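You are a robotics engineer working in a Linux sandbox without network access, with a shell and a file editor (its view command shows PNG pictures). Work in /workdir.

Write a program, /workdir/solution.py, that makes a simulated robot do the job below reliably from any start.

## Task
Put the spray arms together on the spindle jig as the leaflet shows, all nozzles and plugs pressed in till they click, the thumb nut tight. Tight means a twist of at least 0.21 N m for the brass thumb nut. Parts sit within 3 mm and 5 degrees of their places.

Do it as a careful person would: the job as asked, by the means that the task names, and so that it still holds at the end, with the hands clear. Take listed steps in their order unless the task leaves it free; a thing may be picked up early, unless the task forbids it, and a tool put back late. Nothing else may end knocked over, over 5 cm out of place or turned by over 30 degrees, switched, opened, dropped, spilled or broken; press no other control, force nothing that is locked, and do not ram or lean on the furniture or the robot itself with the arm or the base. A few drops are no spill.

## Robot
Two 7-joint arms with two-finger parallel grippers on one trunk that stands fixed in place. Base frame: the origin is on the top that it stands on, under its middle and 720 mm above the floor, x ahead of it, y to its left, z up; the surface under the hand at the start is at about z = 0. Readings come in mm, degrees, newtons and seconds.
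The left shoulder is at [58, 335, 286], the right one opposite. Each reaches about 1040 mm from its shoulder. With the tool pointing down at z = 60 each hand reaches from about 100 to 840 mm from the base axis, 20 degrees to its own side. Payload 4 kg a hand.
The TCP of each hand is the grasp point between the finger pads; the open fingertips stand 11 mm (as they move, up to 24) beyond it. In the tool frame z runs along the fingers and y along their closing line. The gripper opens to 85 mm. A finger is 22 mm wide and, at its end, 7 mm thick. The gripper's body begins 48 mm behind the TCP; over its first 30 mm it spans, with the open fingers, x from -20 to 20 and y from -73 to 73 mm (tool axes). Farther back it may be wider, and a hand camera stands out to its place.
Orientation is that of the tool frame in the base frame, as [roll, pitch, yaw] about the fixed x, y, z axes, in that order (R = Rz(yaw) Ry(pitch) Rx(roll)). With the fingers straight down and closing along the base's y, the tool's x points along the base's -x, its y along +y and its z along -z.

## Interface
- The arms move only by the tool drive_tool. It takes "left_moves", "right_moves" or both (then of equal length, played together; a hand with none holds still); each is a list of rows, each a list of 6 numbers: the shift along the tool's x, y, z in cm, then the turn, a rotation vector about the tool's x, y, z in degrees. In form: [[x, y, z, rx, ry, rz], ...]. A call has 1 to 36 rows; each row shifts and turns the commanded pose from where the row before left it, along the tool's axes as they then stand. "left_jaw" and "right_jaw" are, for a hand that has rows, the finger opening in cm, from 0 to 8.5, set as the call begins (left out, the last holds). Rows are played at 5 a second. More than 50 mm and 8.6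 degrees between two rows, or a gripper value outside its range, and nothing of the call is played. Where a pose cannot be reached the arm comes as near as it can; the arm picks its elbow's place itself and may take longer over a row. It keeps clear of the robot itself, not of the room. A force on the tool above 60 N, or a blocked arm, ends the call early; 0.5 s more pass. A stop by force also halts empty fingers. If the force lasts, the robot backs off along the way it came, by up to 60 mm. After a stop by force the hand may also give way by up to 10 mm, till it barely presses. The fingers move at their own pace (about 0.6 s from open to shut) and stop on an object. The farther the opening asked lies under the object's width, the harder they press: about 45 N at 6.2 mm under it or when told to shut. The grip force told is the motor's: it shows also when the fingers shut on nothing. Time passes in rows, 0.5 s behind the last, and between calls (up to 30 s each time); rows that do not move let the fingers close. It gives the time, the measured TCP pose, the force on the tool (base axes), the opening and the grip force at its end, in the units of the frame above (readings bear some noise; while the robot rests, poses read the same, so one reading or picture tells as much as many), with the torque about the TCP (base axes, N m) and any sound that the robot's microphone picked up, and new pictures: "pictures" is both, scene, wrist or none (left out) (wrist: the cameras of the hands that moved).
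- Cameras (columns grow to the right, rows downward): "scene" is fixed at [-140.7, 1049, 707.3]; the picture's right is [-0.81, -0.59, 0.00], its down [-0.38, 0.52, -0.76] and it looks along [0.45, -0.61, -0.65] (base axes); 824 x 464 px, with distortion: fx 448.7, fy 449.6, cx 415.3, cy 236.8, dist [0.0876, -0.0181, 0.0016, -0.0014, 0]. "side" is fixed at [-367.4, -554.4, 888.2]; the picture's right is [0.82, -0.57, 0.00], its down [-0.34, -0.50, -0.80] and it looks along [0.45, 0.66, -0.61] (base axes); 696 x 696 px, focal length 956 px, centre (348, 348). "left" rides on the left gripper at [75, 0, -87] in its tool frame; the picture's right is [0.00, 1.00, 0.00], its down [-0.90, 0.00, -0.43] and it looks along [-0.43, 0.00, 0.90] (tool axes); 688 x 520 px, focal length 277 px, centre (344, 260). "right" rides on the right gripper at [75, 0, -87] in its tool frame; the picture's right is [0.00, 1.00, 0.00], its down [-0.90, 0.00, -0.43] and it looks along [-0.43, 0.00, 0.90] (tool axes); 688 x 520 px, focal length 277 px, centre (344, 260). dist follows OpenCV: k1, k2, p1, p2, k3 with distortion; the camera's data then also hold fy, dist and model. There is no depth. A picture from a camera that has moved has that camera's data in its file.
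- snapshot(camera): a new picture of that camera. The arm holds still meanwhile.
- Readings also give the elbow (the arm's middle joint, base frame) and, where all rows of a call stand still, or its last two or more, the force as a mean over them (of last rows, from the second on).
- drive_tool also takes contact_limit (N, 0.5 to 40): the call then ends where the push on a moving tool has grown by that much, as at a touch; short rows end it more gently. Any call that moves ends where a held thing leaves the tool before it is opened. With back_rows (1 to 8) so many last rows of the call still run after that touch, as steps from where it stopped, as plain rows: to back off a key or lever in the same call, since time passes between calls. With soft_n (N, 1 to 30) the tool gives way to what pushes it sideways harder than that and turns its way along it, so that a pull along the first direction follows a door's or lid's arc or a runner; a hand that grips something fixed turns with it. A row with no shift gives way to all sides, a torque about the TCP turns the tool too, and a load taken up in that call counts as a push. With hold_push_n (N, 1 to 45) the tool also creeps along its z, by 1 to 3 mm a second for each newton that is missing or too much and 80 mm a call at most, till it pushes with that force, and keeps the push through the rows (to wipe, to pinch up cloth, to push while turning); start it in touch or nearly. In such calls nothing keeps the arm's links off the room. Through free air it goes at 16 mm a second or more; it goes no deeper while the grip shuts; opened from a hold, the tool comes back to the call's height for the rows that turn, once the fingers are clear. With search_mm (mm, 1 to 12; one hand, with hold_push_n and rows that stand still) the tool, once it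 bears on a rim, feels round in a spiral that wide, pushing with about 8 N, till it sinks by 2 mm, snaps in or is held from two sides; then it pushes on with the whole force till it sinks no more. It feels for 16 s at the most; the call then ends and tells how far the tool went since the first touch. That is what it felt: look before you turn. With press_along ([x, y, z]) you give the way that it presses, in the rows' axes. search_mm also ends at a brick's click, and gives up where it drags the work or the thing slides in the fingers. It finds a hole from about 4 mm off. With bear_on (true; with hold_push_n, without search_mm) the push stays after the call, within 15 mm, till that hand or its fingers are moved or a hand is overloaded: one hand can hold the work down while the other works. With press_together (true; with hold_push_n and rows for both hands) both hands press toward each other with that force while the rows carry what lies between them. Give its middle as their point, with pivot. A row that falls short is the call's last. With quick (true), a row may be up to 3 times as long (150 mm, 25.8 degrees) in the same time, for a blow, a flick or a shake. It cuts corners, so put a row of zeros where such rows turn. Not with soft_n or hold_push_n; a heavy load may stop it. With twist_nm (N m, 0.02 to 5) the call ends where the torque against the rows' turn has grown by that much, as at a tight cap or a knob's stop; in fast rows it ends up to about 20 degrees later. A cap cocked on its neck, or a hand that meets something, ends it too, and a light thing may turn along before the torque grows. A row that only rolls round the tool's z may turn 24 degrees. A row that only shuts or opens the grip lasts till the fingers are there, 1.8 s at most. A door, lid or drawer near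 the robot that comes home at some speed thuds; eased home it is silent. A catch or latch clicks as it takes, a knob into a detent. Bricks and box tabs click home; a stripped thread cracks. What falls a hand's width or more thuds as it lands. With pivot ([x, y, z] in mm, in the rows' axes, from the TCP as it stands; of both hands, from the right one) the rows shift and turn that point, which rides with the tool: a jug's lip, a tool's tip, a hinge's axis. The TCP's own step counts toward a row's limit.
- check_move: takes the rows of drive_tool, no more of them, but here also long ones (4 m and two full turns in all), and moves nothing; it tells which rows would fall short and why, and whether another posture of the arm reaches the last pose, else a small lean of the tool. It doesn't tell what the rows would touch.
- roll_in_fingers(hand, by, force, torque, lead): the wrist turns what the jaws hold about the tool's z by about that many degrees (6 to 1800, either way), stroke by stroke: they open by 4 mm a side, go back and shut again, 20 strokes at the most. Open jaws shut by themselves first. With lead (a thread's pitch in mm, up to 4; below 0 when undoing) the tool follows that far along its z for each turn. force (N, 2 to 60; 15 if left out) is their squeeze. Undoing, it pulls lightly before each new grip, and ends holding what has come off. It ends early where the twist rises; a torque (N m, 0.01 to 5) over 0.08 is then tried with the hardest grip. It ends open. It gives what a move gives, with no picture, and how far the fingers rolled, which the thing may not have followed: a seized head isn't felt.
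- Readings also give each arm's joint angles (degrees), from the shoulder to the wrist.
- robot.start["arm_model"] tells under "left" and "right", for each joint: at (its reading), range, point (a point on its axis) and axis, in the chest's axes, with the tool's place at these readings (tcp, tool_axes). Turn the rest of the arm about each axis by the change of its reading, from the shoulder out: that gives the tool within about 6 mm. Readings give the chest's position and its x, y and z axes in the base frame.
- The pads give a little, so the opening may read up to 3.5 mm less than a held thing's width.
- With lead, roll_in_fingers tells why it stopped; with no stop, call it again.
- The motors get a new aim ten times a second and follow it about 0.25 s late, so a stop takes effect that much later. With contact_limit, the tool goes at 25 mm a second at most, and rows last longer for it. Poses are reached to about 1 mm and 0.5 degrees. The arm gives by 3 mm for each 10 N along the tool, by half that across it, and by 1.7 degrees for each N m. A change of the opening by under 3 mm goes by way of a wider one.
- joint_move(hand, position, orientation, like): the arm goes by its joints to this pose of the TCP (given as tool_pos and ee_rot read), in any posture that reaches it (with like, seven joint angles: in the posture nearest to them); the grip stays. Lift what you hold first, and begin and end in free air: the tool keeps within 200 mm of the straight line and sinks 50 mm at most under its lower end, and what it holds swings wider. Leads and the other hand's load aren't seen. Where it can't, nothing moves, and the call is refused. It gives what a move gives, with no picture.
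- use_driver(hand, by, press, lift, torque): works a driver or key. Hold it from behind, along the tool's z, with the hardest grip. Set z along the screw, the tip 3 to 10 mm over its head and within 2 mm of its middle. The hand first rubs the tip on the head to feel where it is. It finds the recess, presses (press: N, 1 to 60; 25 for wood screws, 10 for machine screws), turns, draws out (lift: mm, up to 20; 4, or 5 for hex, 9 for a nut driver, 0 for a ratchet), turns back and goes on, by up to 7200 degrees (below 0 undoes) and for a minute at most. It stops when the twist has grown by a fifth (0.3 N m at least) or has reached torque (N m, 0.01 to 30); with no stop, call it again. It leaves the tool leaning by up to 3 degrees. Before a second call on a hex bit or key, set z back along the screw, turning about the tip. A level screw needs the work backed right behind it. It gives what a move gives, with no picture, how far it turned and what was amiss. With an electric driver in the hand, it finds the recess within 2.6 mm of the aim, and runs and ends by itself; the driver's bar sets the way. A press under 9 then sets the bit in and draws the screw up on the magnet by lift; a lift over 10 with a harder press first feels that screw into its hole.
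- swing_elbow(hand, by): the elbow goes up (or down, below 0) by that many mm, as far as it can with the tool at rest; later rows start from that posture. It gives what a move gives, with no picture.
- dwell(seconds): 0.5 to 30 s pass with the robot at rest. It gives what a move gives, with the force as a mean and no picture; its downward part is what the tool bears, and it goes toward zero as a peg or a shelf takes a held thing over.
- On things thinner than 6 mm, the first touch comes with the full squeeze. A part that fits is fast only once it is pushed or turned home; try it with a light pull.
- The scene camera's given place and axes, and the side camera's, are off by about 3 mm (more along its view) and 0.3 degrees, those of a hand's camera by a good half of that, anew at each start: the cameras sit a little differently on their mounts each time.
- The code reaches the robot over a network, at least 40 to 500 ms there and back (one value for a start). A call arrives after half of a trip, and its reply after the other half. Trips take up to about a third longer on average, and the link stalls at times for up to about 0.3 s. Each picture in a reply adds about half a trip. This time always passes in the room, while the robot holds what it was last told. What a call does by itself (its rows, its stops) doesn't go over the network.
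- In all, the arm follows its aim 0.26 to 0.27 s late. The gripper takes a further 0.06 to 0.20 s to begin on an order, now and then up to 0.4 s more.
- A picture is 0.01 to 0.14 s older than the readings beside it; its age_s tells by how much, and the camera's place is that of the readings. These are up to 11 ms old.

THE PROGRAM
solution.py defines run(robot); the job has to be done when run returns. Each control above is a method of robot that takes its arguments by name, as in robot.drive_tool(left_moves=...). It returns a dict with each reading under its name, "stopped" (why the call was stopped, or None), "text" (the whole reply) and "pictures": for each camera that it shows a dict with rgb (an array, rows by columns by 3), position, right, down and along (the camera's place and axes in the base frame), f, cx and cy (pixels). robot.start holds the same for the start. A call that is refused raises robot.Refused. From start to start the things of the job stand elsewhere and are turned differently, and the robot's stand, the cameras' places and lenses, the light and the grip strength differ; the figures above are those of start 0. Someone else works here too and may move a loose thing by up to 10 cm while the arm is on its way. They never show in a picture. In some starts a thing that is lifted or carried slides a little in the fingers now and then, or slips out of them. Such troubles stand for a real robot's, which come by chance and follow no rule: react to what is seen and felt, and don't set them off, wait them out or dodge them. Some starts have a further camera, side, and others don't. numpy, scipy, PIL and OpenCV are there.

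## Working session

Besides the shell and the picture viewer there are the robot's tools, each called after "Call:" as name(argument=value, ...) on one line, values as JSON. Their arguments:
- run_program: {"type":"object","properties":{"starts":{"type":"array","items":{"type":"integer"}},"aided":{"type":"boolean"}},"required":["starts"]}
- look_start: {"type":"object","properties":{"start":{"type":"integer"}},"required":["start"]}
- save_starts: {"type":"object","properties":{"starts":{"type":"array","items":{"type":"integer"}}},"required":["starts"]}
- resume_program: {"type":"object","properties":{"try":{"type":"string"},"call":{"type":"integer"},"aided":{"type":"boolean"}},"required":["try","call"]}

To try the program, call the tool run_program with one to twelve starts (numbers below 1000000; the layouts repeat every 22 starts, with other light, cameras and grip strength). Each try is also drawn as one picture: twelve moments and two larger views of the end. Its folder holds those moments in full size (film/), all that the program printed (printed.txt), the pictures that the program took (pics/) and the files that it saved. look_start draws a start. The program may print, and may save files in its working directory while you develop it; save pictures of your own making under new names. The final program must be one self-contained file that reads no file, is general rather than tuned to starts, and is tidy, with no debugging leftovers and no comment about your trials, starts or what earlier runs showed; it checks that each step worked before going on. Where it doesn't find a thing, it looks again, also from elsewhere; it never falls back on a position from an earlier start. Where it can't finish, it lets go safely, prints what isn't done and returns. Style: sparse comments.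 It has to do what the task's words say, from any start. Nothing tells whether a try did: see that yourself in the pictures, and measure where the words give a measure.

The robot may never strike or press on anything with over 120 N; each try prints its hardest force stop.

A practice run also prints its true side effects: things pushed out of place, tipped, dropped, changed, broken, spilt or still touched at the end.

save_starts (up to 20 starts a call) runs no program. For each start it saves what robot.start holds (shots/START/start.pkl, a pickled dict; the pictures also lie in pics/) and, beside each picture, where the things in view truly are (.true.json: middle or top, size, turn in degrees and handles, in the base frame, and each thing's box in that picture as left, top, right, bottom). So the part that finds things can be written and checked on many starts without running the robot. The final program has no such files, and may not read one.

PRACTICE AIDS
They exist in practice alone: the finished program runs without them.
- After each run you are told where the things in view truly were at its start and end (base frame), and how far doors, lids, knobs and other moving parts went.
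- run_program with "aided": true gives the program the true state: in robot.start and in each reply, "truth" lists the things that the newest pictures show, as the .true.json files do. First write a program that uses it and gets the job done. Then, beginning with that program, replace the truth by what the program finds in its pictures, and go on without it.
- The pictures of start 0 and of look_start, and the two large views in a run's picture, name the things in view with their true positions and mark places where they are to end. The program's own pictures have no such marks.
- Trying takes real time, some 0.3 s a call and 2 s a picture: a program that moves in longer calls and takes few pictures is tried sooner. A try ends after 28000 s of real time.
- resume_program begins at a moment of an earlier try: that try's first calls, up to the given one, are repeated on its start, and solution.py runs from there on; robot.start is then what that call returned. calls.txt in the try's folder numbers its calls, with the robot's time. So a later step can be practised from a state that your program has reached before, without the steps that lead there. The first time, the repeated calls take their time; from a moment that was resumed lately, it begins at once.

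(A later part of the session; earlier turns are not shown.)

Call:
run_program(starts=[0,2,4,5,6,10,11,14,15,18,19,20], aided=true)

```text
start 0: the program ran to its end; ended at 2075 s after 943 calls; force stops 0; side effects: none; picture: runs/032_start0/film.png
truly, at the start (base frame, mm): wash arm middle [205.0, 538.0, 9.0], turned 4.0 degrees; rinse arm middle [298.0, 86.0, 8.0], turned -8.0 degrees; bearing bush middle [541.0, 581.0, 6.0], turned -140.0 degrees; spacer sleeve middle [609.0, 636.0, 14.0], turned -97.0 degrees; thrust ring middle [385.0, 10.0, 5.0], turned 40.0 degrees; wash nozzle middle [49.0, 638.0, 12.0], turned -171.0 degrees; wash nozzle middle [478.0, 579.0, 12.0], turned 77.0 degrees; wash nozzle middle [537.0, 737.0, 12.0], turned 3.0 degrees; large end plug middle [429.0, 641.0, 12.0], turned -106.0 degrees; wash nozzle middle [118.0, 695.0, 12.0], turned -39.0 degrees; wash nozzle middle [77.0, 744.0, 12.0], turned 91.0 degrees; wash nozzle middle [306.0, 774.0, 12.0], turned 154.0 degrees; large end plug middle [372.0, 741.0, 12.0], turned 174.0 degrees; rinse nozzle middle [343.0, -10.0, 12.0], turned 90.0 degrees; small end plug middle [73.0, -42.0, 12.0], turned 66.0 degrees; small end plug middle [479.0, 47.0, 12.0], turned -89.0 degrees
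truly, at the end (base frame, mm): wash arm middle [295.0, 319.0, 41.0], turned 90.0 degrees; rinse arm middle [295.0, 321.0, 86.0], turned 0.0 degrees; spacer sleeve middle [295.0, 320.0, 64.0], turned 134.0 degrees; thrust ring middle [308.0, 286.0, 55.0], turned 160.0 degrees; wash nozzle middle [296.0, 427.0, 53.0], turned 169.0 degrees; wash nozzle middle [294.0, 211.0, 53.0], turned 60.0 degrees; wash nozzle middle [296.0, 398.0, 53.0], turned 158.0 degrees; large end plug middle [296.0, 459.0, 53.0], turned -79.0 degrees; wash nozzle middle [295.0, 240.0, 53.0], turned -172.0 degrees; wash nozzle middle [295.0, 269.0, 53.0], turned 86.0 degrees; wash nozzle middle [295.0, 369.0, 53.0], turned 130.0 degrees; large end plug middle [294.0, 179.0, 53.0], turned 14.0 degrees; rinse nozzle middle [347.0, 321.0, 96.0], turned 98.0 degrees; small end plug middle [175.0, 320.0, 96.0], turned 106.0 degrees; small end plug middle [416.0, 321.0, 96.0], turned -30.0 degrees; rinse nozzle middle [243.0, 320.0, 96.0], turned -160.0 degrees
the wash nozzle slipped out of the fingers
the wash nozzle was not where it had been seen
the large end plug slipped out of the fingers
the large end plug slipped out of the fingers
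the large end plug was not where it had been seen
the spacer sleeve slipped out of the fingers
the rinse arm slipped out of the fingers
the rinse arm was not where it had been seen
the thumb nut was not where it had been seen
the thrust ring slipped out of the fingers
there is no room to grip the thrust ring
there is no room to grip the thrust ring
the thrust ring was not found
there is no room to grip the thrust ring
there is no room to grip the thrust ring
there is no room to grip the thrust ring
there is no room to grip the thrust ring
Stopped: there is no room to grip the thrust ring.
Not done: fit 1 x thrust ring, fit 1 x thumb nut, tighten the thumb nut.

start 2: the program ran to its end; ended at 1990 s after 1046 calls; force stops 0; side effects: none; picture: runs/032_start2/film.png
truly, at the start (base frame, mm): wash arm middle [336.0, 594.0, 9.0], turned -2.0 degrees; rinse arm middle [354.0, 153.0, 8.0], turned -2.0 degrees; bearing bush middle [449.0, 806.0, 6.0], turned -134.0 degrees; spacer sleeve middle [519.0, 676.0, 14.0], turned -19.0 degrees; thrust ring middle [640.0, 29.0, 5.0], turned 114.0 degrees; wash nozzle middle [427.0, 657.0, 12.0], turned 172.0 degrees; wash nozzle middle [146.0, 381.0, 12.0], turned -61.0 degrees; wash nozzle middle [607.0, 711.0, 12.0], turned -72.0 degrees; large end plug middle [438.0, 716.0, 12.0], turned -109.0 degrees; wash nozzle middle [155.0, 437.0, 12.0], turned -65.0 degrees; wash nozzle middle [158.0, 475.0, 12.0], turned 159.0 degrees; wash nozzle middle [152.0, 608.0, 12.0], turned -162.0 degrees; large end plug middle [119.0, 768.0, 12.0], turned 4.0 degrees; rinse nozzle middle [142.0, 279.0, 12.0], turned 170.0 degrees; small end plug middle [88.0, 98.0, 12.0], turned -57.0 degrees; small end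 plug middle [589.0, 80.0, 12.0], turned 131.0 degrees
truly, at the end (base frame, mm): wash arm middle [345.0, 370.0, 41.0], turned 90.0 degrees; rinse arm middle [344.0, 370.0, 86.0], turned 0.0 degrees; bearing bush middle [345.0, 370.0, 26.0], turned -152.0 degrees; spacer sleeve middle [345.0, 370.0, 64.0], turned -53.0 degrees; thrust ring middle [640.0, 29.0, 5.0], turned 114.0 degrees; wash nozzle middle [345.0, 449.0, 53.0], turned -177.0 degrees; wash nozzle middle [345.0, 320.0, 53.0], turned -126.0 degrees; wash nozzle middle [344.0, 478.0, 53.0], turned -32.0 degrees; large end plug middle [346.0, 230.0, 53.0], turned -117.0 degrees; wash nozzle middle [346.0, 291.0, 53.0], turned -35.0 degrees; wash nozzle middle [346.0, 262.0, 53.0], turned 176.0 degrees; wash nozzle middle [345.0, 420.0, 53.0], turned 94.0 degrees; large end plug middle [344.0, 510.0, 53.0], turned -165.0 degrees; rinse nozzle middle [259.0, 371.0, 95.0], turned -173.0 degrees; small end plug middle [465.0, 370.0, 96.0], turned -48.0 degrees; small end plug middle [566.0, 158.0, 12.0], turned -161.0 degrees
the wash nozzle slipped out of the fingers
the large end plug slipped out of the fingers
the large end plug slipped out of the fingers
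the spacer sleeve slipped out of the fingers
the rinse arm slipped out of the fingers
the rinse nozzle slipped out of the fingers
the rinse nozzle was not where it had been seen
the rinse nozzle slipped out of the fingers
the rinse nozzle was not where it had been seen
the rinse nozzle was not where it had been seen
the small end plug slipped out of the fingers
there is no room to grip the small end plug
the small end plug was not where it had been seen
the small end plug was not found
there is no room to grip the small end plug
there is no room to grip the small end plug
the small end plug was not found
there is no room to grip the small end plug
the small end plug was not found
the small end plug was not found
the small end plug was not found
the small end plug was not found
Stopped: the small end plug was not found.
Not done: fit 1 x small end plug, fit 1 x thrust ring, fit 1 x thumb nut, tighten the thumb nut.

start 4: the program ran to its end; ended at 427 s after 203 calls; force stops 0; side effects: none; picture: runs/032_start4/film.png
truly, at the start (base frame, mm): wash arm middle [364.0, 497.0, 9.0], turned 2.0 degrees; rinse arm middle [342.0, 56.0, 8.0], turned -2.0 degrees; bearing bush middle [435.0, 574.0, 6.0], turned -75.0 degrees; spacer sleeve middle [308.0, 687.0, 14.0], turned -162.0 degrees; thrust ring middle [134.0, 14.0, 5.0], turned 34.0 degrees; wash nozzle middle [46.0, 589.0, 12.0], turned -94.0 degrees; wash nozzle middle [519.0, 552.0, 12.0], turned 102.0 degrees; wash nozzle middle [81.0, 445.0, 12.0], turned -40.0 degrees; large end plug middle [125.0, 710.0, 12.0], turned -130.0 degrees; wash nozzle middle [174.0, 377.0, 12.0], turned -112.0 degrees; wash nozzle middle [429.0, 693.0, 12.0], turned -3.0 degrees; wash nozzle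 middle [505.0, 601.0, 12.0], turned -60.0 degrees; large end plug middle [576.0, 537.0, 12.0], turned -142.0 degrees; rinse nozzle middle [184.0, 75.0, 12.0], turned 79.0 degrees; small end plug middle [79.0, -54.0, 12.0], turned 27.0 degrees; small end plug middle [398.0, 4.0, 12.0], turned -165.0 degrees
truly, at the end (base frame, mm): wash arm middle [346.0, 270.0, 41.0], turned -90.0 degrees; rinse arm middle [342.0, 56.0, 8.0], turned -2.0 degrees; bearing bush middle [345.0, 270.0, 26.0], turned -74.0 degrees; spacer sleeve middle [308.0, 687.0, 14.0], turned -162.0 degrees; thrust ring middle [134.0, 14.0, 5.0], turned 34.0 degrees; wash nozzle middle [345.0, 349.0, 53.0], turned -105.0 degrees; wash nozzle middle [345.0, 378.0, 53.0], turned 125.0 degrees; wash nozzle middle [346.0, 320.0, 53.0], turned -35.0 degrees; large end plug middle [125.0, 710.0, 12.0], turned -130.0 degrees; wash nozzle middle [119.0, 315.0, 8.0], turned -171.0 degrees; wash nozzle middle [346.0, 220.0, 53.0], turned -113.0 degrees; wash nozzle middle [346.0, 191.0, 53.0], turned -102.0 degrees; large end plug middle [576.0, 537.0, 12.0], turned -142.0 degrees; rinse nozzle middle [184.0, 75.0, 12.0], turned 79.0 degrees; small end plug middle [79.0, -54.0, 12.0], turned 27.0 degrees; small end plug middle [398.0, 4.0, 12.0], turned -165.0 degrees
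the wash nozzle slipped out of the fingers
there is no room to grip the wash nozzle
there is no room to grip the wash nozzle
there is no room to grip the wash nozzle
there is no room to grip the wash nozzle
there is no room to grip the wash nozzle
there is no room to grip the wash nozzle
Stopped: there is no room to grip the wash nozzle.
Not done: fit 1 x wash nozzle, fit 2 x large end plug, fit 1 x spacer sleeve, fit 1 x rinse arm, fit 4 x rinse nozzle, fit 2 x small end plug, fit 1 x thrust ring, fit 1 x thumb nut, tighten the thumb nut.

start 5: the program ran to its end; ended at 1405 s after 579 calls; force stops 0; side effects: none; picture: runs/032_start5/film.png
truly, at the start (base frame, mm): wash arm middle [345.0, 512.0, 9.0], turned 1.0 degrees; rinse arm middle [353.0, 73.0, 8.0], turned -2.0 degrees; bearing bush middle [574.0, 627.0, 6.0], turned 165.0 degrees; spacer sleeve middle [510.0, 713.0, 14.0], turned -49.0 degrees; thrust ring middle [108.0, -78.0, 5.0], turned -138.0 degrees; wash nozzle middle [285.0, 717.0, 12.0], turned -78.0 degrees; wash nozzle middle [143.0, 459.0, 12.0], turned 67.0 degrees; wash nozzle middle [55.0, 459.0, 12.0], turned -14.0 degrees; large end plug middle [121.0, 628.0, 12.0], turned -155.0 degrees; wash nozzle middle [332.0, 704.0, 12.0], turned -68.0 degrees; wash nozzle middle [112.0, 579.0, 12.0], turned 14.0 degrees; wash nozzle middle [126.0, 674.0, 12.0], turned -31.0 degrees; large end plug middle [495.0, 589.0, 12.0], turned -40.0 degrees; rinse nozzle middle [560.0, -93.0, 12.0], turned -95.0 degrees; small end plug middle [275.0, 11.0, 12.0], turned 35.0 degrees; small end plug middle [404.0, -42.0, 12.0], turned 86.0 degrees
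truly, at the end (base frame, mm): wash arm middle [345.0, 270.0, 41.0], turned -90.0 degrees; rinse arm middle [345.0, 270.0, 85.0], turned 0.0 degrees; bearing bush middle [345.0, 270.0, 26.0], turned 73.0 degrees; spacer sleeve middle [345.0, 270.0, 64.0], turned -134.0 degrees; thrust ring middle [345.0, 269.0, 97.0], turned -6.0 degrees; wash nozzle middle [345.0, 220.0, 53.0], turned -89.0 degrees; wash nozzle middle [345.0, 349.0, 53.0], turned -42.0 degrees; wash nozzle middle [345.0, 320.0, 53.0], turned -17.0 degrees; large end plug middle [345.0, 410.0, 53.0], turned -102.0 degrees; wash nozzle middle [345.0, 191.0, 53.0], turned -103.0 degrees; wash nozzle middle [345.0, 162.0, 53.0], turned -66.0 degrees; wash nozzle middle [345.0, 378.0, 53.0], turned -110.0 degrees; large end plug middle [345.0, 130.0, 53.0], turned -157.0 degrees; rinse nozzle middle [260.0, 271.0, 96.0], turned 13.0 degrees; small end plug middle [465.0, 270.0, 96.0], turned 56.0 degrees; small end plug middle [225.0, 271.0, 95.0], turned 100.0 degrees
the wash nozzle slipped out of the fingers
the wash nozzle slipped out of the fingers
the large end plug slipped out of the fingers
the large end plug slipped out of the fingers
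the spacer sleeve slipped out of the fingers
the rinse arm slipped out of the fingers
the small end plug slipped out of the fingers
the thrust ring slipped out of the fingers
The spray arms are assembled and the thumb nut is tight.

start 6: the program ran to its end; ended at 1252 s after 619 calls; force stops 0; side effects: none; picture: runs/032_start6/film.png
truly, at the start (base frame, mm): wash arm middle [350.0, 492.0, 9.0], turned -2.0 degrees; rinse arm middle [350.0, 52.0, 8.0], turned 2.0 degrees; bearing bush middle [225.0, 716.0, 6.0], turned -128.0 degrees; spacer sleeve middle [73.0, 564.0, 14.0], turned 110.0 degrees; thrust ring middle [385.0, -16.0, 5.0], turned 120.0 degrees; wash nozzle middle [292.0, 731.0, 12.0], turned 110.0 degrees; wash nozzle middle [122.0, 399.0, 12.0], turned -51.0 degrees; wash nozzle middle [474.0, 587.0, 12.0], turned 125.0 degrees; large end plug middle [181.0, 359.0, 12.0], turned 1.0 degrees; wash nozzle middle [420.0, 694.0, 12.0], turned 106.0 degrees; wash nozzle middle [496.0, 629.0, 12.0], turned 8.0 degrees; wash nozzle middle [567.0, 518.0, 12.0], turned 16.0 degrees; large end plug middle [284.0, 685.0, 12.0], turned 88.0 degrees; rinse nozzle middle [109.0, 136.0, 12.0], turned -74.0 degrees; small end plug middle [513.0, 19.0, 12.0], turned 22.0 degrees; small end plug middle [55.0, 156.0, 12.0], turned 27.0 degrees
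truly, at the end (base frame, mm): wash arm middle [345.0, 271.0, 41.0], turned -90.0 degrees; rinse arm middle [350.0, 52.0, 8.0], turned 2.0 degrees; bearing bush middle [345.0, 270.0, 26.0], turned 151.0 degrees; spacer sleeve middle [93.0, 305.0, 12.0], turned -177.0 degrees; thrust ring middle [385.0, -16.0, 5.0], turned 120.0 degrees; wash nozzle middle [345.0, 349.0, 53.0], turned 8.0 degrees; wash nozzle middle [345.0, 321.0, 53.0], turned -9.0 degrees; wash nozzle middle [344.0, 162.0, 53.0], turned 37.0 degrees; large end plug middle [346.0, 411.0, 53.0], turned -53.0 degrees; wash nozzle middle [346.0, 379.0, 53.0], turned 81.0 degrees; wash nozzle middle [345.0, 221.0, 53.0], turned -45.0 degrees; wash nozzle middle [344.0, 192.0, 53.0], turned -131.0 degrees; large end plug middle [344.0, 131.0, 53.0], turned -18.0 degrees; rinse nozzle middle [109.0, 136.0, 12.0], turned -74.0 degrees; small end plug middle [513.0, 19.0, 12.0], turned 22.0 degrees; small end plug middle [55.0, 156.0, 12.0], turned 27.0 degrees
the large end plug was not where it had been seen
the wash nozzle slipped out of the fingers
the spacer sleeve slipped out of the fingers
the spacer sleeve was not found
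the spacer sleeve was not found
the spacer sleeve was not found
the spacer sleeve was not found
the spacer sleeve was not found
the spacer sleeve was not found
Stopped: the spacer sleeve was not found.
Not done: fit 1 x spacer sleeve, fit 1 x rinse arm, fit 4 x rinse nozzle, fit 2 x small end plug, fit 1 x thrust ring, fit 1 x thumb nut, tighten the thumb nut.

start 10: the program ran to its end; ended at 937 s after 466 calls; force stops 0; side effects: none; picture: runs/032_start10/film.png
truly, at the start (base frame, mm): wash arm middle [350.0, 592.0, 9.0], turned 1.0 degrees; rinse arm middle [350.0, 152.0, 8.0], turned 2.0 degrees; bearing bush middle [616.0, 728.0, 6.0], turned 103.0 degrees; spacer sleeve middle [77.0, 676.0, 14.0], turned 27.0 degrees; thrust ring middle [615.0, 68.0, 5.0], turned 9.0 degrees; wash nozzle middle [465.0, 681.0, 12.0], turned -1.0 degrees; wash nozzle middle [152.0, 487.0, 12.0], turned 150.0 degrees; wash nozzle middle [178.0, 821.0, 12.0], turned -152.0 degrees; large end plug middle [51.0, 600.0, 12.0], turned 123.0 degrees; wash nozzle middle [546.0, 649.0, 12.0], turned 133.0 degrees; wash nozzle middle [532.0, 824.0, 12.0], turned -143.0 degrees; wash nozzle middle [104.0, 566.0, 12.0], turned 16.0 degrees; large end plug middle [377.0, 784.0, 12.0], turned -120.0 degrees; rinse nozzle middle [263.0, 107.0, 12.0], turned -177.0 degrees; small end plug middle [126.0, 76.0, 12.0], turned 159.0 degrees; small end plug middle [171.0, 138.0, 12.0], turned -74.0 degrees
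truly, at the end (base frame, mm): wash arm middle [345.0, 369.0, 41.0], turned 90.0 degrees; rinse arm middle [388.0, 264.0, 55.0], turned 20.0 degrees; bearing bush middle [345.0, 370.0, 26.0], turned 7.0 degrees; spacer sleeve middle [345.0, 369.0, 64.0], turned -17.0 degrees; thrust ring middle [615.0, 68.0, 5.0], turned 9.0 degrees; wash nozzle middle [345.0, 419.0, 53.0], turned 11.0 degrees; wash nozzle middle [345.0, 319.0, 53.0], turned 71.0 degrees; wash nozzle middle [344.0, 261.0, 53.0], turned 93.0 degrees; large end plug middle [344.0, 229.0, 53.0], turned -63.0 degrees; wash nozzle middle [346.0, 448.0, 53.0], turned 119.0 degrees; wash nozzle middle [346.0, 477.0, 53.0], turned -169.0 degrees; wash nozzle middle [344.0, 290.0, 53.0], turned 30.0 degrees; large end plug middle [346.0, 509.0, 53.0], turned -158.0 degrees; rinse nozzle middle [263.0, 107.0, 12.0], turned -177.0 degrees; small end plug middle [126.0, 76.0, 12.0], turned 159.0 degrees; small end plug middle [171.0, 138.0, 12.0], turned -74.0 degrees
the wash nozzle slipped out of the fingers
the wash nozzle slipped out of the fingers
the large end plug slipped out of the fingers
the large end plug slipped out of the fingers
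the spacer sleeve slipped out of the fingers
the rinse arm was not where it had been seen
the rinse arm slipped out of the fingers
the rinse arm was not where it had been seen
the rinse arm could not be gripped
there is no room to grip the rinse arm
there is no room to grip the rinse arm
there is no room to grip the rinse arm
there is no room to grip the rinse arm
there is no room to grip the rinse arm
there is no room to grip the rinse arm
Stopped: there is no room to grip the rinse arm.
Not done: fit 1 x rinse arm, fit 4 x rinse nozzle, fit 2 x small end plug, fit 1 x thrust ring, fit 1 x thumb nut, tighten the thumb nut.

start 11: the program ran to its end; ended at 1362 s after 618 calls; force stops 0; side effects: none; picture: runs/032_start11/film.png
truly, at the start (base frame, mm): wash arm middle [311.0, 589.0, 9.0], turned 2.0 degrees; rinse arm middle [350.0, 141.0, 8.0], turned 0.0 degrees; bearing bush middle [331.0, 807.0, 6.0], turned 35.0 degrees; spacer sleeve middle [536.0, 787.0, 14.0], turned -133.0 degrees; thrust ring middle [172.0, 136.0, 5.0], turned -85.0 degrees; wash nozzle middle [141.0, 805.0, 12.0], turned 25.0 degrees; wash nozzle middle [576.0, 694.0, 12.0], turned -158.0 degrees; wash nozzle middle [174.0, 526.0, 12.0], turned -61.0 degrees; large end plug middle [52.0, 609.0, 12.0], turned 20.0 degrees; wash nozzle middle [506.0, 676.0, 12.0], turned -144.0 degrees; wash nozzle middle [83.0, 772.0, 12.0], turned -112.0 degrees; wash nozzle middle [477.0, 839.0, 12.0], turned 144.0 degrees; large end plug middle [425.0, 720.0, 12.0], turned 149.0 degrees; rinse nozzle middle [545.0, 126.0, 12.0], turned 68.0 degrees; small end plug middle [493.0, 18.0, 12.0], turned -148.0 degrees; small end plug middle [166.0, 256.0, 12.0], turned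 96.0 degrees
truly, at the end (base frame, mm): wash arm middle [345.0, 370.0, 41.0], turned 90.0 degrees; rinse arm middle [346.0, 370.0, 85.0], turned 0.0 degrees; spacer sleeve middle [344.0, 370.0, 64.0], turned 82.0 degrees; thrust ring middle [345.0, 369.0, 97.0], turned 151.0 degrees; wash nozzle middle [344.0, 262.0, 53.0], turned -46.0 degrees; wash nozzle middle [345.0, 449.0, 53.0], turned -173.0 degrees; wash nozzle middle [345.0, 320.0, 53.0], turned -64.0 degrees; large end plug middle [344.0, 230.0, 53.0], turned -34.0 degrees; wash nozzle middle [345.0, 420.0, 53.0], turned -128.0 degrees; wash nozzle middle [344.0, 291.0, 53.0], turned 134.0 degrees; wash nozzle middle [346.0, 478.0, 53.0], turned 50.0 degrees; large end plug middle [346.0, 510.0, 53.0], turned -75.0 degrees; rinse nozzle middle [261.0, 371.0, 96.0], turned 113.0 degrees; small end plug middle [466.0, 369.0, 95.0], turned -73.0 degrees; small end plug middle [226.0, 371.0, 96.0], turned 100.0 degrees; rinse nozzle middle [294.0, 370.0, 96.0], turned -21.0 degrees
the large end plug slipped out of the fingers
the large end plug slipped out of the fingers
the spacer sleeve slipped out of the fingers
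the rinse arm slipped out of the fingers
the rinse arm was not where it had been seen
the rinse nozzle slipped out of the fingers
the rinse nozzle slipped out of the fingers
the rinse nozzle was not where it had been seen
the thrust ring slipped out of the fingers
The spray arms are assembled and the thumb nut is tight.

start 14: the program ran to its end; ended at 1262 s after 588 calls; force stops 0; side effects: none; picture: runs/032_start14/film.png
truly, at the start (base frame, mm): wash arm middle [329.0, 596.0, 9.0], turned -1.0 degrees; rinse arm middle [327.0, 141.0, 8.0], turned -7.0 degrees; bearing bush middle [157.0, 791.0, 6.0], turned -93.0 degrees; spacer sleeve middle [473.0, 816.0, 14.0], turned -179.0 degrees; thrust ring middle [395.0, -28.0, 5.0], turned -90.0 degrees; wash nozzle middle [158.0, 372.0, 12.0], turned 86.0 degrees; wash nozzle middle [579.0, 708.0, 12.0], turned -124.0 degrees; wash nozzle middle [631.0, 699.0, 12.0], turned -68.0 degrees; large end plug middle [468.0, 697.0, 12.0], turned 0.0 degrees; wash nozzle middle [142.0, 471.0, 12.0], turned 87.0 degrees; wash nozzle middle [180.0, 543.0, 12.0], turned 17.0 degrees; wash nozzle middle [177.0, 690.0, 12.0], turned 86.0 degrees; large end plug middle [75.0, 707.0, 12.0], turned 63.0 degrees; rinse nozzle middle [182.0, 304.0, 12.0], turned -120.0 degrees; small end plug middle [177.0, 210.0, 12.0], turned -53.0 degrees; small end plug middle [577.0, 50.0, 12.0], turned 28.0 degrees
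truly, at the end (base frame, mm): wash arm middle [345.0, 370.0, 41.0], turned 90.0 degrees; rinse arm middle [345.0, 370.0, 85.0], turned 0.0 degrees; bearing bush middle [345.0, 370.0, 26.0], turned -111.0 degrees; spacer sleeve middle [345.0, 370.0, 64.0], turned -152.0 degrees; thrust ring middle [345.0, 370.0, 97.0], turned -65.0 degrees; wash nozzle middle [345.0, 320.0, 53.0], turned 13.0 degrees; wash nozzle middle [345.0, 449.0, 53.0], turned -146.0 degrees; wash nozzle middle [346.0, 477.0, 53.0], turned -39.0 degrees; large end plug middle [346.0, 510.0, 53.0], turned -16.0 degrees; wash nozzle middle [345.0, 291.0, 53.0], turned 105.0 degrees; wash nozzle middle [345.0, 420.0, 53.0], turned 25.0 degrees; wash nozzle middle [344.0, 262.0, 54.0], turned 39.0 degrees; large end plug middle [344.0, 230.0, 53.0], turned 102.0 degrees; rinse nozzle middle [260.0, 370.0, 96.0], turned -107.0 degrees; small end plug middle [225.0, 370.0, 96.0], turned -46.0 degrees; small end plug middle [466.0, 370.0, 96.0], turned 79.0 degrees
the wash nozzle slipped out of the fingers
the wash nozzle slipped out of the fingers
the large end plug slipped out of the fingers
the rinse arm slipped out of the fingers
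the thrust ring slipped out of the fingers
the thumb nut slipped out of the fingers
The spray arms are assembled and the thumb nut is tight.

start 15: the program ran to its end; ended at 1279 s after 623 calls; force stops 0; side effects: none; picture: runs/032_start15/film.png
truly, at the start (base frame, mm): wash arm middle [328.0, 476.0, 9.0], turned -1.0 degrees; rinse arm middle [332.0, 37.0, 8.0], turned -1.0 degrees; bearing bush middle [494.0, 581.0, 6.0], turned -53.0 degrees; spacer sleeve middle [361.0, 702.0, 14.0], turned 129.0 degrees; thrust ring middle [391.0, -41.0, 5.0], turned 179.0 degrees; wash nozzle middle [175.0, 609.0, 12.0], turned 99.0 degrees; wash nozzle middle [297.0, 713.0, 12.0], turned 125.0 degrees; wash nozzle middle [406.0, 717.0, 12.0], turned -126.0 degrees; large end plug middle [438.0, 559.0, 12.0], turned -169.0 degrees; wash nozzle middle [118.0, 461.0, 12.0], turned 20.0 degrees; wash nozzle middle [132.0, 631.0, 12.0], turned -121.0 degrees; wash nozzle middle [409.0, 675.0, 12.0], turned -178.0 degrees; large end plug middle [65.0, 570.0, 12.0], turned 79.0 degrees; rinse nozzle middle [148.0, 113.0, 12.0], turned 51.0 degrees; small end plug middle [543.0, -56.0, 12.0], turned -27.0 degrees; small end plug middle [90.0, 56.0, 12.0], turned -119.0 degrees
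truly, at the end (base frame, mm): wash arm middle [345.0, 271.0, 41.0], turned -90.0 degrees; rinse arm middle [346.0, 270.0, 85.0], turned -180.0 degrees; bearing bush middle [345.0, 270.0, 26.0], turned -167.0 degrees; spacer sleeve middle [345.0, 270.0, 64.0], turned 46.0 degrees; thrust ring middle [345.0, 271.0, 97.0], turned -176.0 degrees; wash nozzle middle [345.0, 350.0, 53.0], turned 1.0 degrees; wash nozzle middle [345.0, 379.0, 53.0], turned 120.0 degrees; wash nozzle middle [345.0, 163.0, 53.0], turned -172.0 degrees; large end plug middle [345.0, 131.0, 53.0], turned 67.0 degrees; wash nozzle middle [345.0, 321.0, 53.0], turned 32.0 degrees; wash nozzle middle [345.0, 192.0, 53.0], turned 36.0 degrees; wash nozzle middle [345.0, 221.0, 53.0], turned 97.0 degrees; large end plug middle [345.0, 411.0, 53.0], turned 91.0 degrees; rinse nozzle middle [261.0, 270.0, 96.0], turned 47.0 degrees; small end plug middle [466.0, 270.0, 96.0], turned 71.0 degrees; small end plug middle [226.0, 270.0, 96.0], turned -150.0 degrees
the large end plug was not where it had been seen
the wash nozzle slipped out of the fingers
the wash nozzle was not where it had been seen
the wash nozzle was not where it had been seen
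the wash nozzle slipped out of the fingers
the wash nozzle slipped out of the fingers
the spacer sleeve slipped out of the fingers
the rinse arm slipped out of the fingers
the rinse arm was not where it had been seen
the rinse arm slipped out of the fingers
the rinse nozzle slipped out of the fingers
The spray arms are assembled and the thumb nut is tight.

start 18: the program ran to its end; ended at 1059 s after 486 calls; force stops 0; side effects: none; picture: runs/032_start18/film.png
truly, at the start (base frame, mm): wash arm middle [225.0, 547.0, 9.0], turned 3.0 degrees; rinse arm middle [288.0, 117.0, 8.0], turned -3.0 degrees; bearing bush middle [482.0, 737.0, 6.0], turned -60.0 degrees; spacer sleeve middle [532.0, 573.0, 14.0], turned 25.0 degrees; thrust ring middle [521.0, 26.0, 5.0], turned 151.0 degrees; wash nozzle middle [582.0, 563.0, 12.0], turned -170.0 degrees; wash nozzle middle [83.0, 722.0, 12.0], turned -161.0 degrees; wash nozzle middle [391.0, 622.0, 12.0], turned -84.0 degrees; large end plug middle [427.0, 687.0, 12.0], turned -8.0 degrees; wash nozzle middle [392.0, 757.0, 12.0], turned 126.0 degrees; wash nozzle middle [106.0, 647.0, 12.0], turned 113.0 degrees; wash nozzle middle [157.0, 774.0, 12.0], turned 87.0 degrees; large end plug middle [309.0, 755.0, 12.0], turned 104.0 degrees; rinse nozzle middle [472.0, -40.0, 12.0], turned -147.0 degrees; small end plug middle [236.0, 61.0, 12.0], turned -96.0 degrees; small end plug middle [108.0, 93.0, 12.0], turned 160.0 degrees
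truly, at the end (base frame, mm): wash arm middle [295.0, 321.0, 41.0], turned 90.0 degrees; rinse arm middle [414.0, 661.0, 134.0], turned 163.0 degrees; bearing bush middle [295.0, 320.0, 26.0], turned -31.0 degrees; spacer sleeve middle [295.0, 321.0, 64.0], turned -2.0 degrees; thrust ring middle [521.0, 26.0, 5.0], turned 151.0 degrees; wash nozzle middle [295.0, 271.0, 53.0], turned 31.0 degrees; wash nozzle middle [294.0, 213.0, 53.0], turned 150.0 degrees; wash nozzle middle [295.0, 371.0, 53.0], turned 26.0 degrees; large end plug middle [294.0, 181.0, 53.0], turned -115.0 degrees; wash nozzle middle [295.0, 400.0, 53.0], turned 175.0 degrees; wash nozzle middle [296.0, 429.0, 53.0], turned 106.0 degrees; wash nozzle middle [294.0, 242.0, 53.0], turned 51.0 degrees; large end plug middle [296.0, 461.0, 53.0], turned 111.0 degrees; rinse nozzle middle [472.0, -40.0, 12.0], turned -147.0 degrees; small end plug middle [236.0, 61.0, 12.0], turned -96.0 degrees; small end plug middle [108.0, 93.0, 12.0], turned 160.0 degrees
the wash nozzle was not where it had been seen
the wash nozzle slipped out of the fingers
the wash nozzle slipped out of the fingers
the spacer sleeve slipped out of the fingers
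the rinse arm slipped out of the fingers
the rinse arm could not be gripped
the rinse arm slipped out of the fingers
the rinse arm was not where it had been seen
there is no room to grip the rinse arm
there is no room to grip the rinse arm
there is no room to grip the rinse arm
there is no room to grip the rinse arm
there is no room to grip the rinse arm
there is no room to grip the rinse arm
Stopped: there is no room to grip the rinse arm.
Not done: fit 1 x rinse arm, fit 4 x rinse nozzle, fit 2 x small end plug, fit 1 x thrust ring, fit 1 x thumb nut, tighten the thumb nut.

start 19: the program ran to its end; ended at 1005 s after 444 calls; force stops 0; side effects: none; picture: runs/032_start19/film.png
truly, at the start (base frame, mm): wash arm middle [258.0, 561.0, 9.0], turned -1.0 degrees; rinse arm middle [350.0, 102.0, 8.0], turned 2.0 degrees; bearing bush middle [654.0, 710.0, 6.0], turned 69.0 degrees; spacer sleeve middle [472.0, 764.0, 14.0], turned 80.0 degrees; thrust ring middle [75.0, 74.0, 5.0], turned -108.0 degrees; wash nozzle middle [181.0, 717.0, 12.0], turned 16.0 degrees; wash nozzle middle [428.0, 765.0, 12.0], turned 109.0 degrees; wash nozzle middle [155.0, 644.0, 12.0], turned -142.0 degrees; large end plug middle [541.0, 651.0, 12.0], turned 107.0 degrees; wash nozzle middle [481.0, 683.0, 12.0], turned 83.0 degrees; wash nozzle middle [230.0, 766.0, 12.0], turned 64.0 degrees; wash nozzle middle [608.0, 571.0, 12.0], turned -15.0 degrees; large end plug middle [486.0, 581.0, 12.0], turned -157.0 degrees; rinse nozzle middle [108.0, 250.0, 12.0], turned 75.0 degrees; small end plug middle [468.0, -23.0, 12.0], turned 1.0 degrees; small end plug middle [76.0, 180.0, 12.0], turned 40.0 degrees
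truly, at the end (base frame, mm): wash arm middle [345.0, 319.0, 41.0], turned -90.0 degrees; rinse arm middle [350.0, 102.0, 8.0], turned 2.0 degrees; bearing bush middle [346.0, 320.0, 26.0], turned -23.0 degrees; spacer sleeve middle [472.0, 764.0, 14.0], turned 80.0 degrees; thrust ring middle [75.0, 74.0, 5.0], turned -108.0 degrees; wash nozzle middle [346.0, 369.0, 53.0], turned 8.0 degrees; wash nozzle middle [345.0, 240.0, 53.0], turned 80.0 degrees; wash nozzle middle [345.0, 211.0, 53.0], turned -35.0 degrees; large end plug middle [346.0, 459.0, 53.0], turned 170.0 degrees; wash nozzle middle [346.0, 398.0, 53.0], turned 59.0 degrees; wash nozzle middle [345.0, 269.0, 53.0], turned -90.0 degrees; wash nozzle middle [346.0, 427.0, 53.0], turned 166.0 degrees; large end plug middle [697.0, 591.0, 10.0], turned 16.0 degrees; rinse nozzle middle [108.0, 250.0, 12.0], turned 75.0 degrees; small end plug middle [468.0, -23.0, 12.0], turned 1.0 degrees; small end plug middle [76.0, 180.0, 12.0], turned 40.0 degrees
the wash nozzle slipped out of the fingers
the wash nozzle was not found
the wash nozzle was not where it had been seen
the wash nozzle slipped out of the fingers
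the large end plug slipped out of the fingers
there is no room to grip the large end plug
there is no room to grip the large end plug
there is no room to grip the large end plug
there is no room to grip the large end plug
there is no room to grip the large end plug
there is no room to grip the large end plug
Stopped: there is no room to grip the large end plug.
Not done: fit 1 x large end plug, fit 1 x spacer sleeve, fit 1 x rinse arm, fit 4 x rinse nozzle, fit 2 x small end plug, fit 1 x thrust ring, fit 1 x thumb nut, tighten the thumb nut.

start 20: the program ran to its end; ended at 1694 s after 805 calls; force stops 0; side effects: none; picture: runs/032_start20/film.png
truly, at the start (base frame, mm): wash arm middle [299.0, 627.0, 9.0], turned 0.0 degrees; rinse arm middle [294.0, 219.0, 8.0], turned 2.0 degrees; bearing bush middle [205.0, 852.0, 6.0], turned -108.0 degrees; spacer sleeve middle [396.0, 755.0, 14.0], turned -42.0 degrees; thrust ring middle [491.0, 107.0, 5.0], turned -78.0 degrees; wash nozzle middle [470.0, 879.0, 12.0], turned 27.0 degrees; wash nozzle middle [159.0, 835.0, 12.0], turned 158.0 degrees; wash nozzle middle [510.0, 703.0, 12.0], turned -65.0 degrees; large end plug middle [462.0, 769.0, 12.0], turned 72.0 degrees; wash nozzle middle [47.0, 739.0, 12.0], turned -88.0 degrees; wash nozzle middle [103.0, 560.0, 12.0], turned -76.0 degrees; wash nozzle middle [425.0, 833.0, 12.0], turned 108.0 degrees; large end plug middle [36.0, 623.0, 12.0], turned -141.0 degrees; rinse nozzle middle [22.0, 81.0, 12.0], turned 88.0 degrees; small end plug middle [495.0, 43.0, 12.0], turned -49.0 degrees; small end plug middle [58.0, 104.0, 12.0], turned -110.0 degrees
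truly, at the end (base frame, mm): wash arm middle [295.0, 420.0, 41.0], turned 90.0 degrees; rinse arm middle [294.0, 420.0, 85.0], turned 0.0 degrees; bearing bush middle [295.0, 420.0, 26.0], turned -17.0 degrees; spacer sleeve middle [294.0, 420.0, 64.0], turned -86.0 degrees; thrust ring middle [295.0, 420.0, 97.0], turned -45.0 degrees; wash nozzle middle [295.0, 370.0, 53.0], turned -77.0 degrees; wash nozzle middle [295.0, 499.0, 53.0], turned 85.0 degrees; wash nozzle middle [294.0, 528.0, 53.0], turned -48.0 degrees; large end plug middle [295.0, 280.0, 53.0], turned 70.0 degrees; wash nozzle middle [295.0, 470.0, 53.0], turned -83.0 degrees; wash nozzle middle [295.0, 341.0, 53.0], turned -121.0 degrees; wash nozzle middle [295.0, 312.0, 53.0], turned 25.0 degrees; large end plug middle [294.0, 560.0, 53.0], turned -161.0 degrees; rinse nozzle middle [242.0, 420.0, 96.0], turned -37.0 degrees; small end plug middle [414.0, 420.0, 96.0], turned 6.0 degrees; small end plug middle [174.0, 420.0, 95.0], turned -151.0 degrees
the wash nozzle slipped out of the fingers
the large end plug slipped out of the fingers
the large end plug slipped out of the fingers
the large end plug was not where it had been seen
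the large end plug slipped out of the fingers
the spacer sleeve slipped out of the fingers
the spacer sleeve slipped out of the fingers
the rinse arm slipped out of the fingers
the small end plug slipped out of the fingers
the thrust ring slipped out of the fingers
the thumb nut slipped out of the fingers
the thumb nut slipped out of the fingers
The spray arms are assembled and the thumb nut is tight.
```

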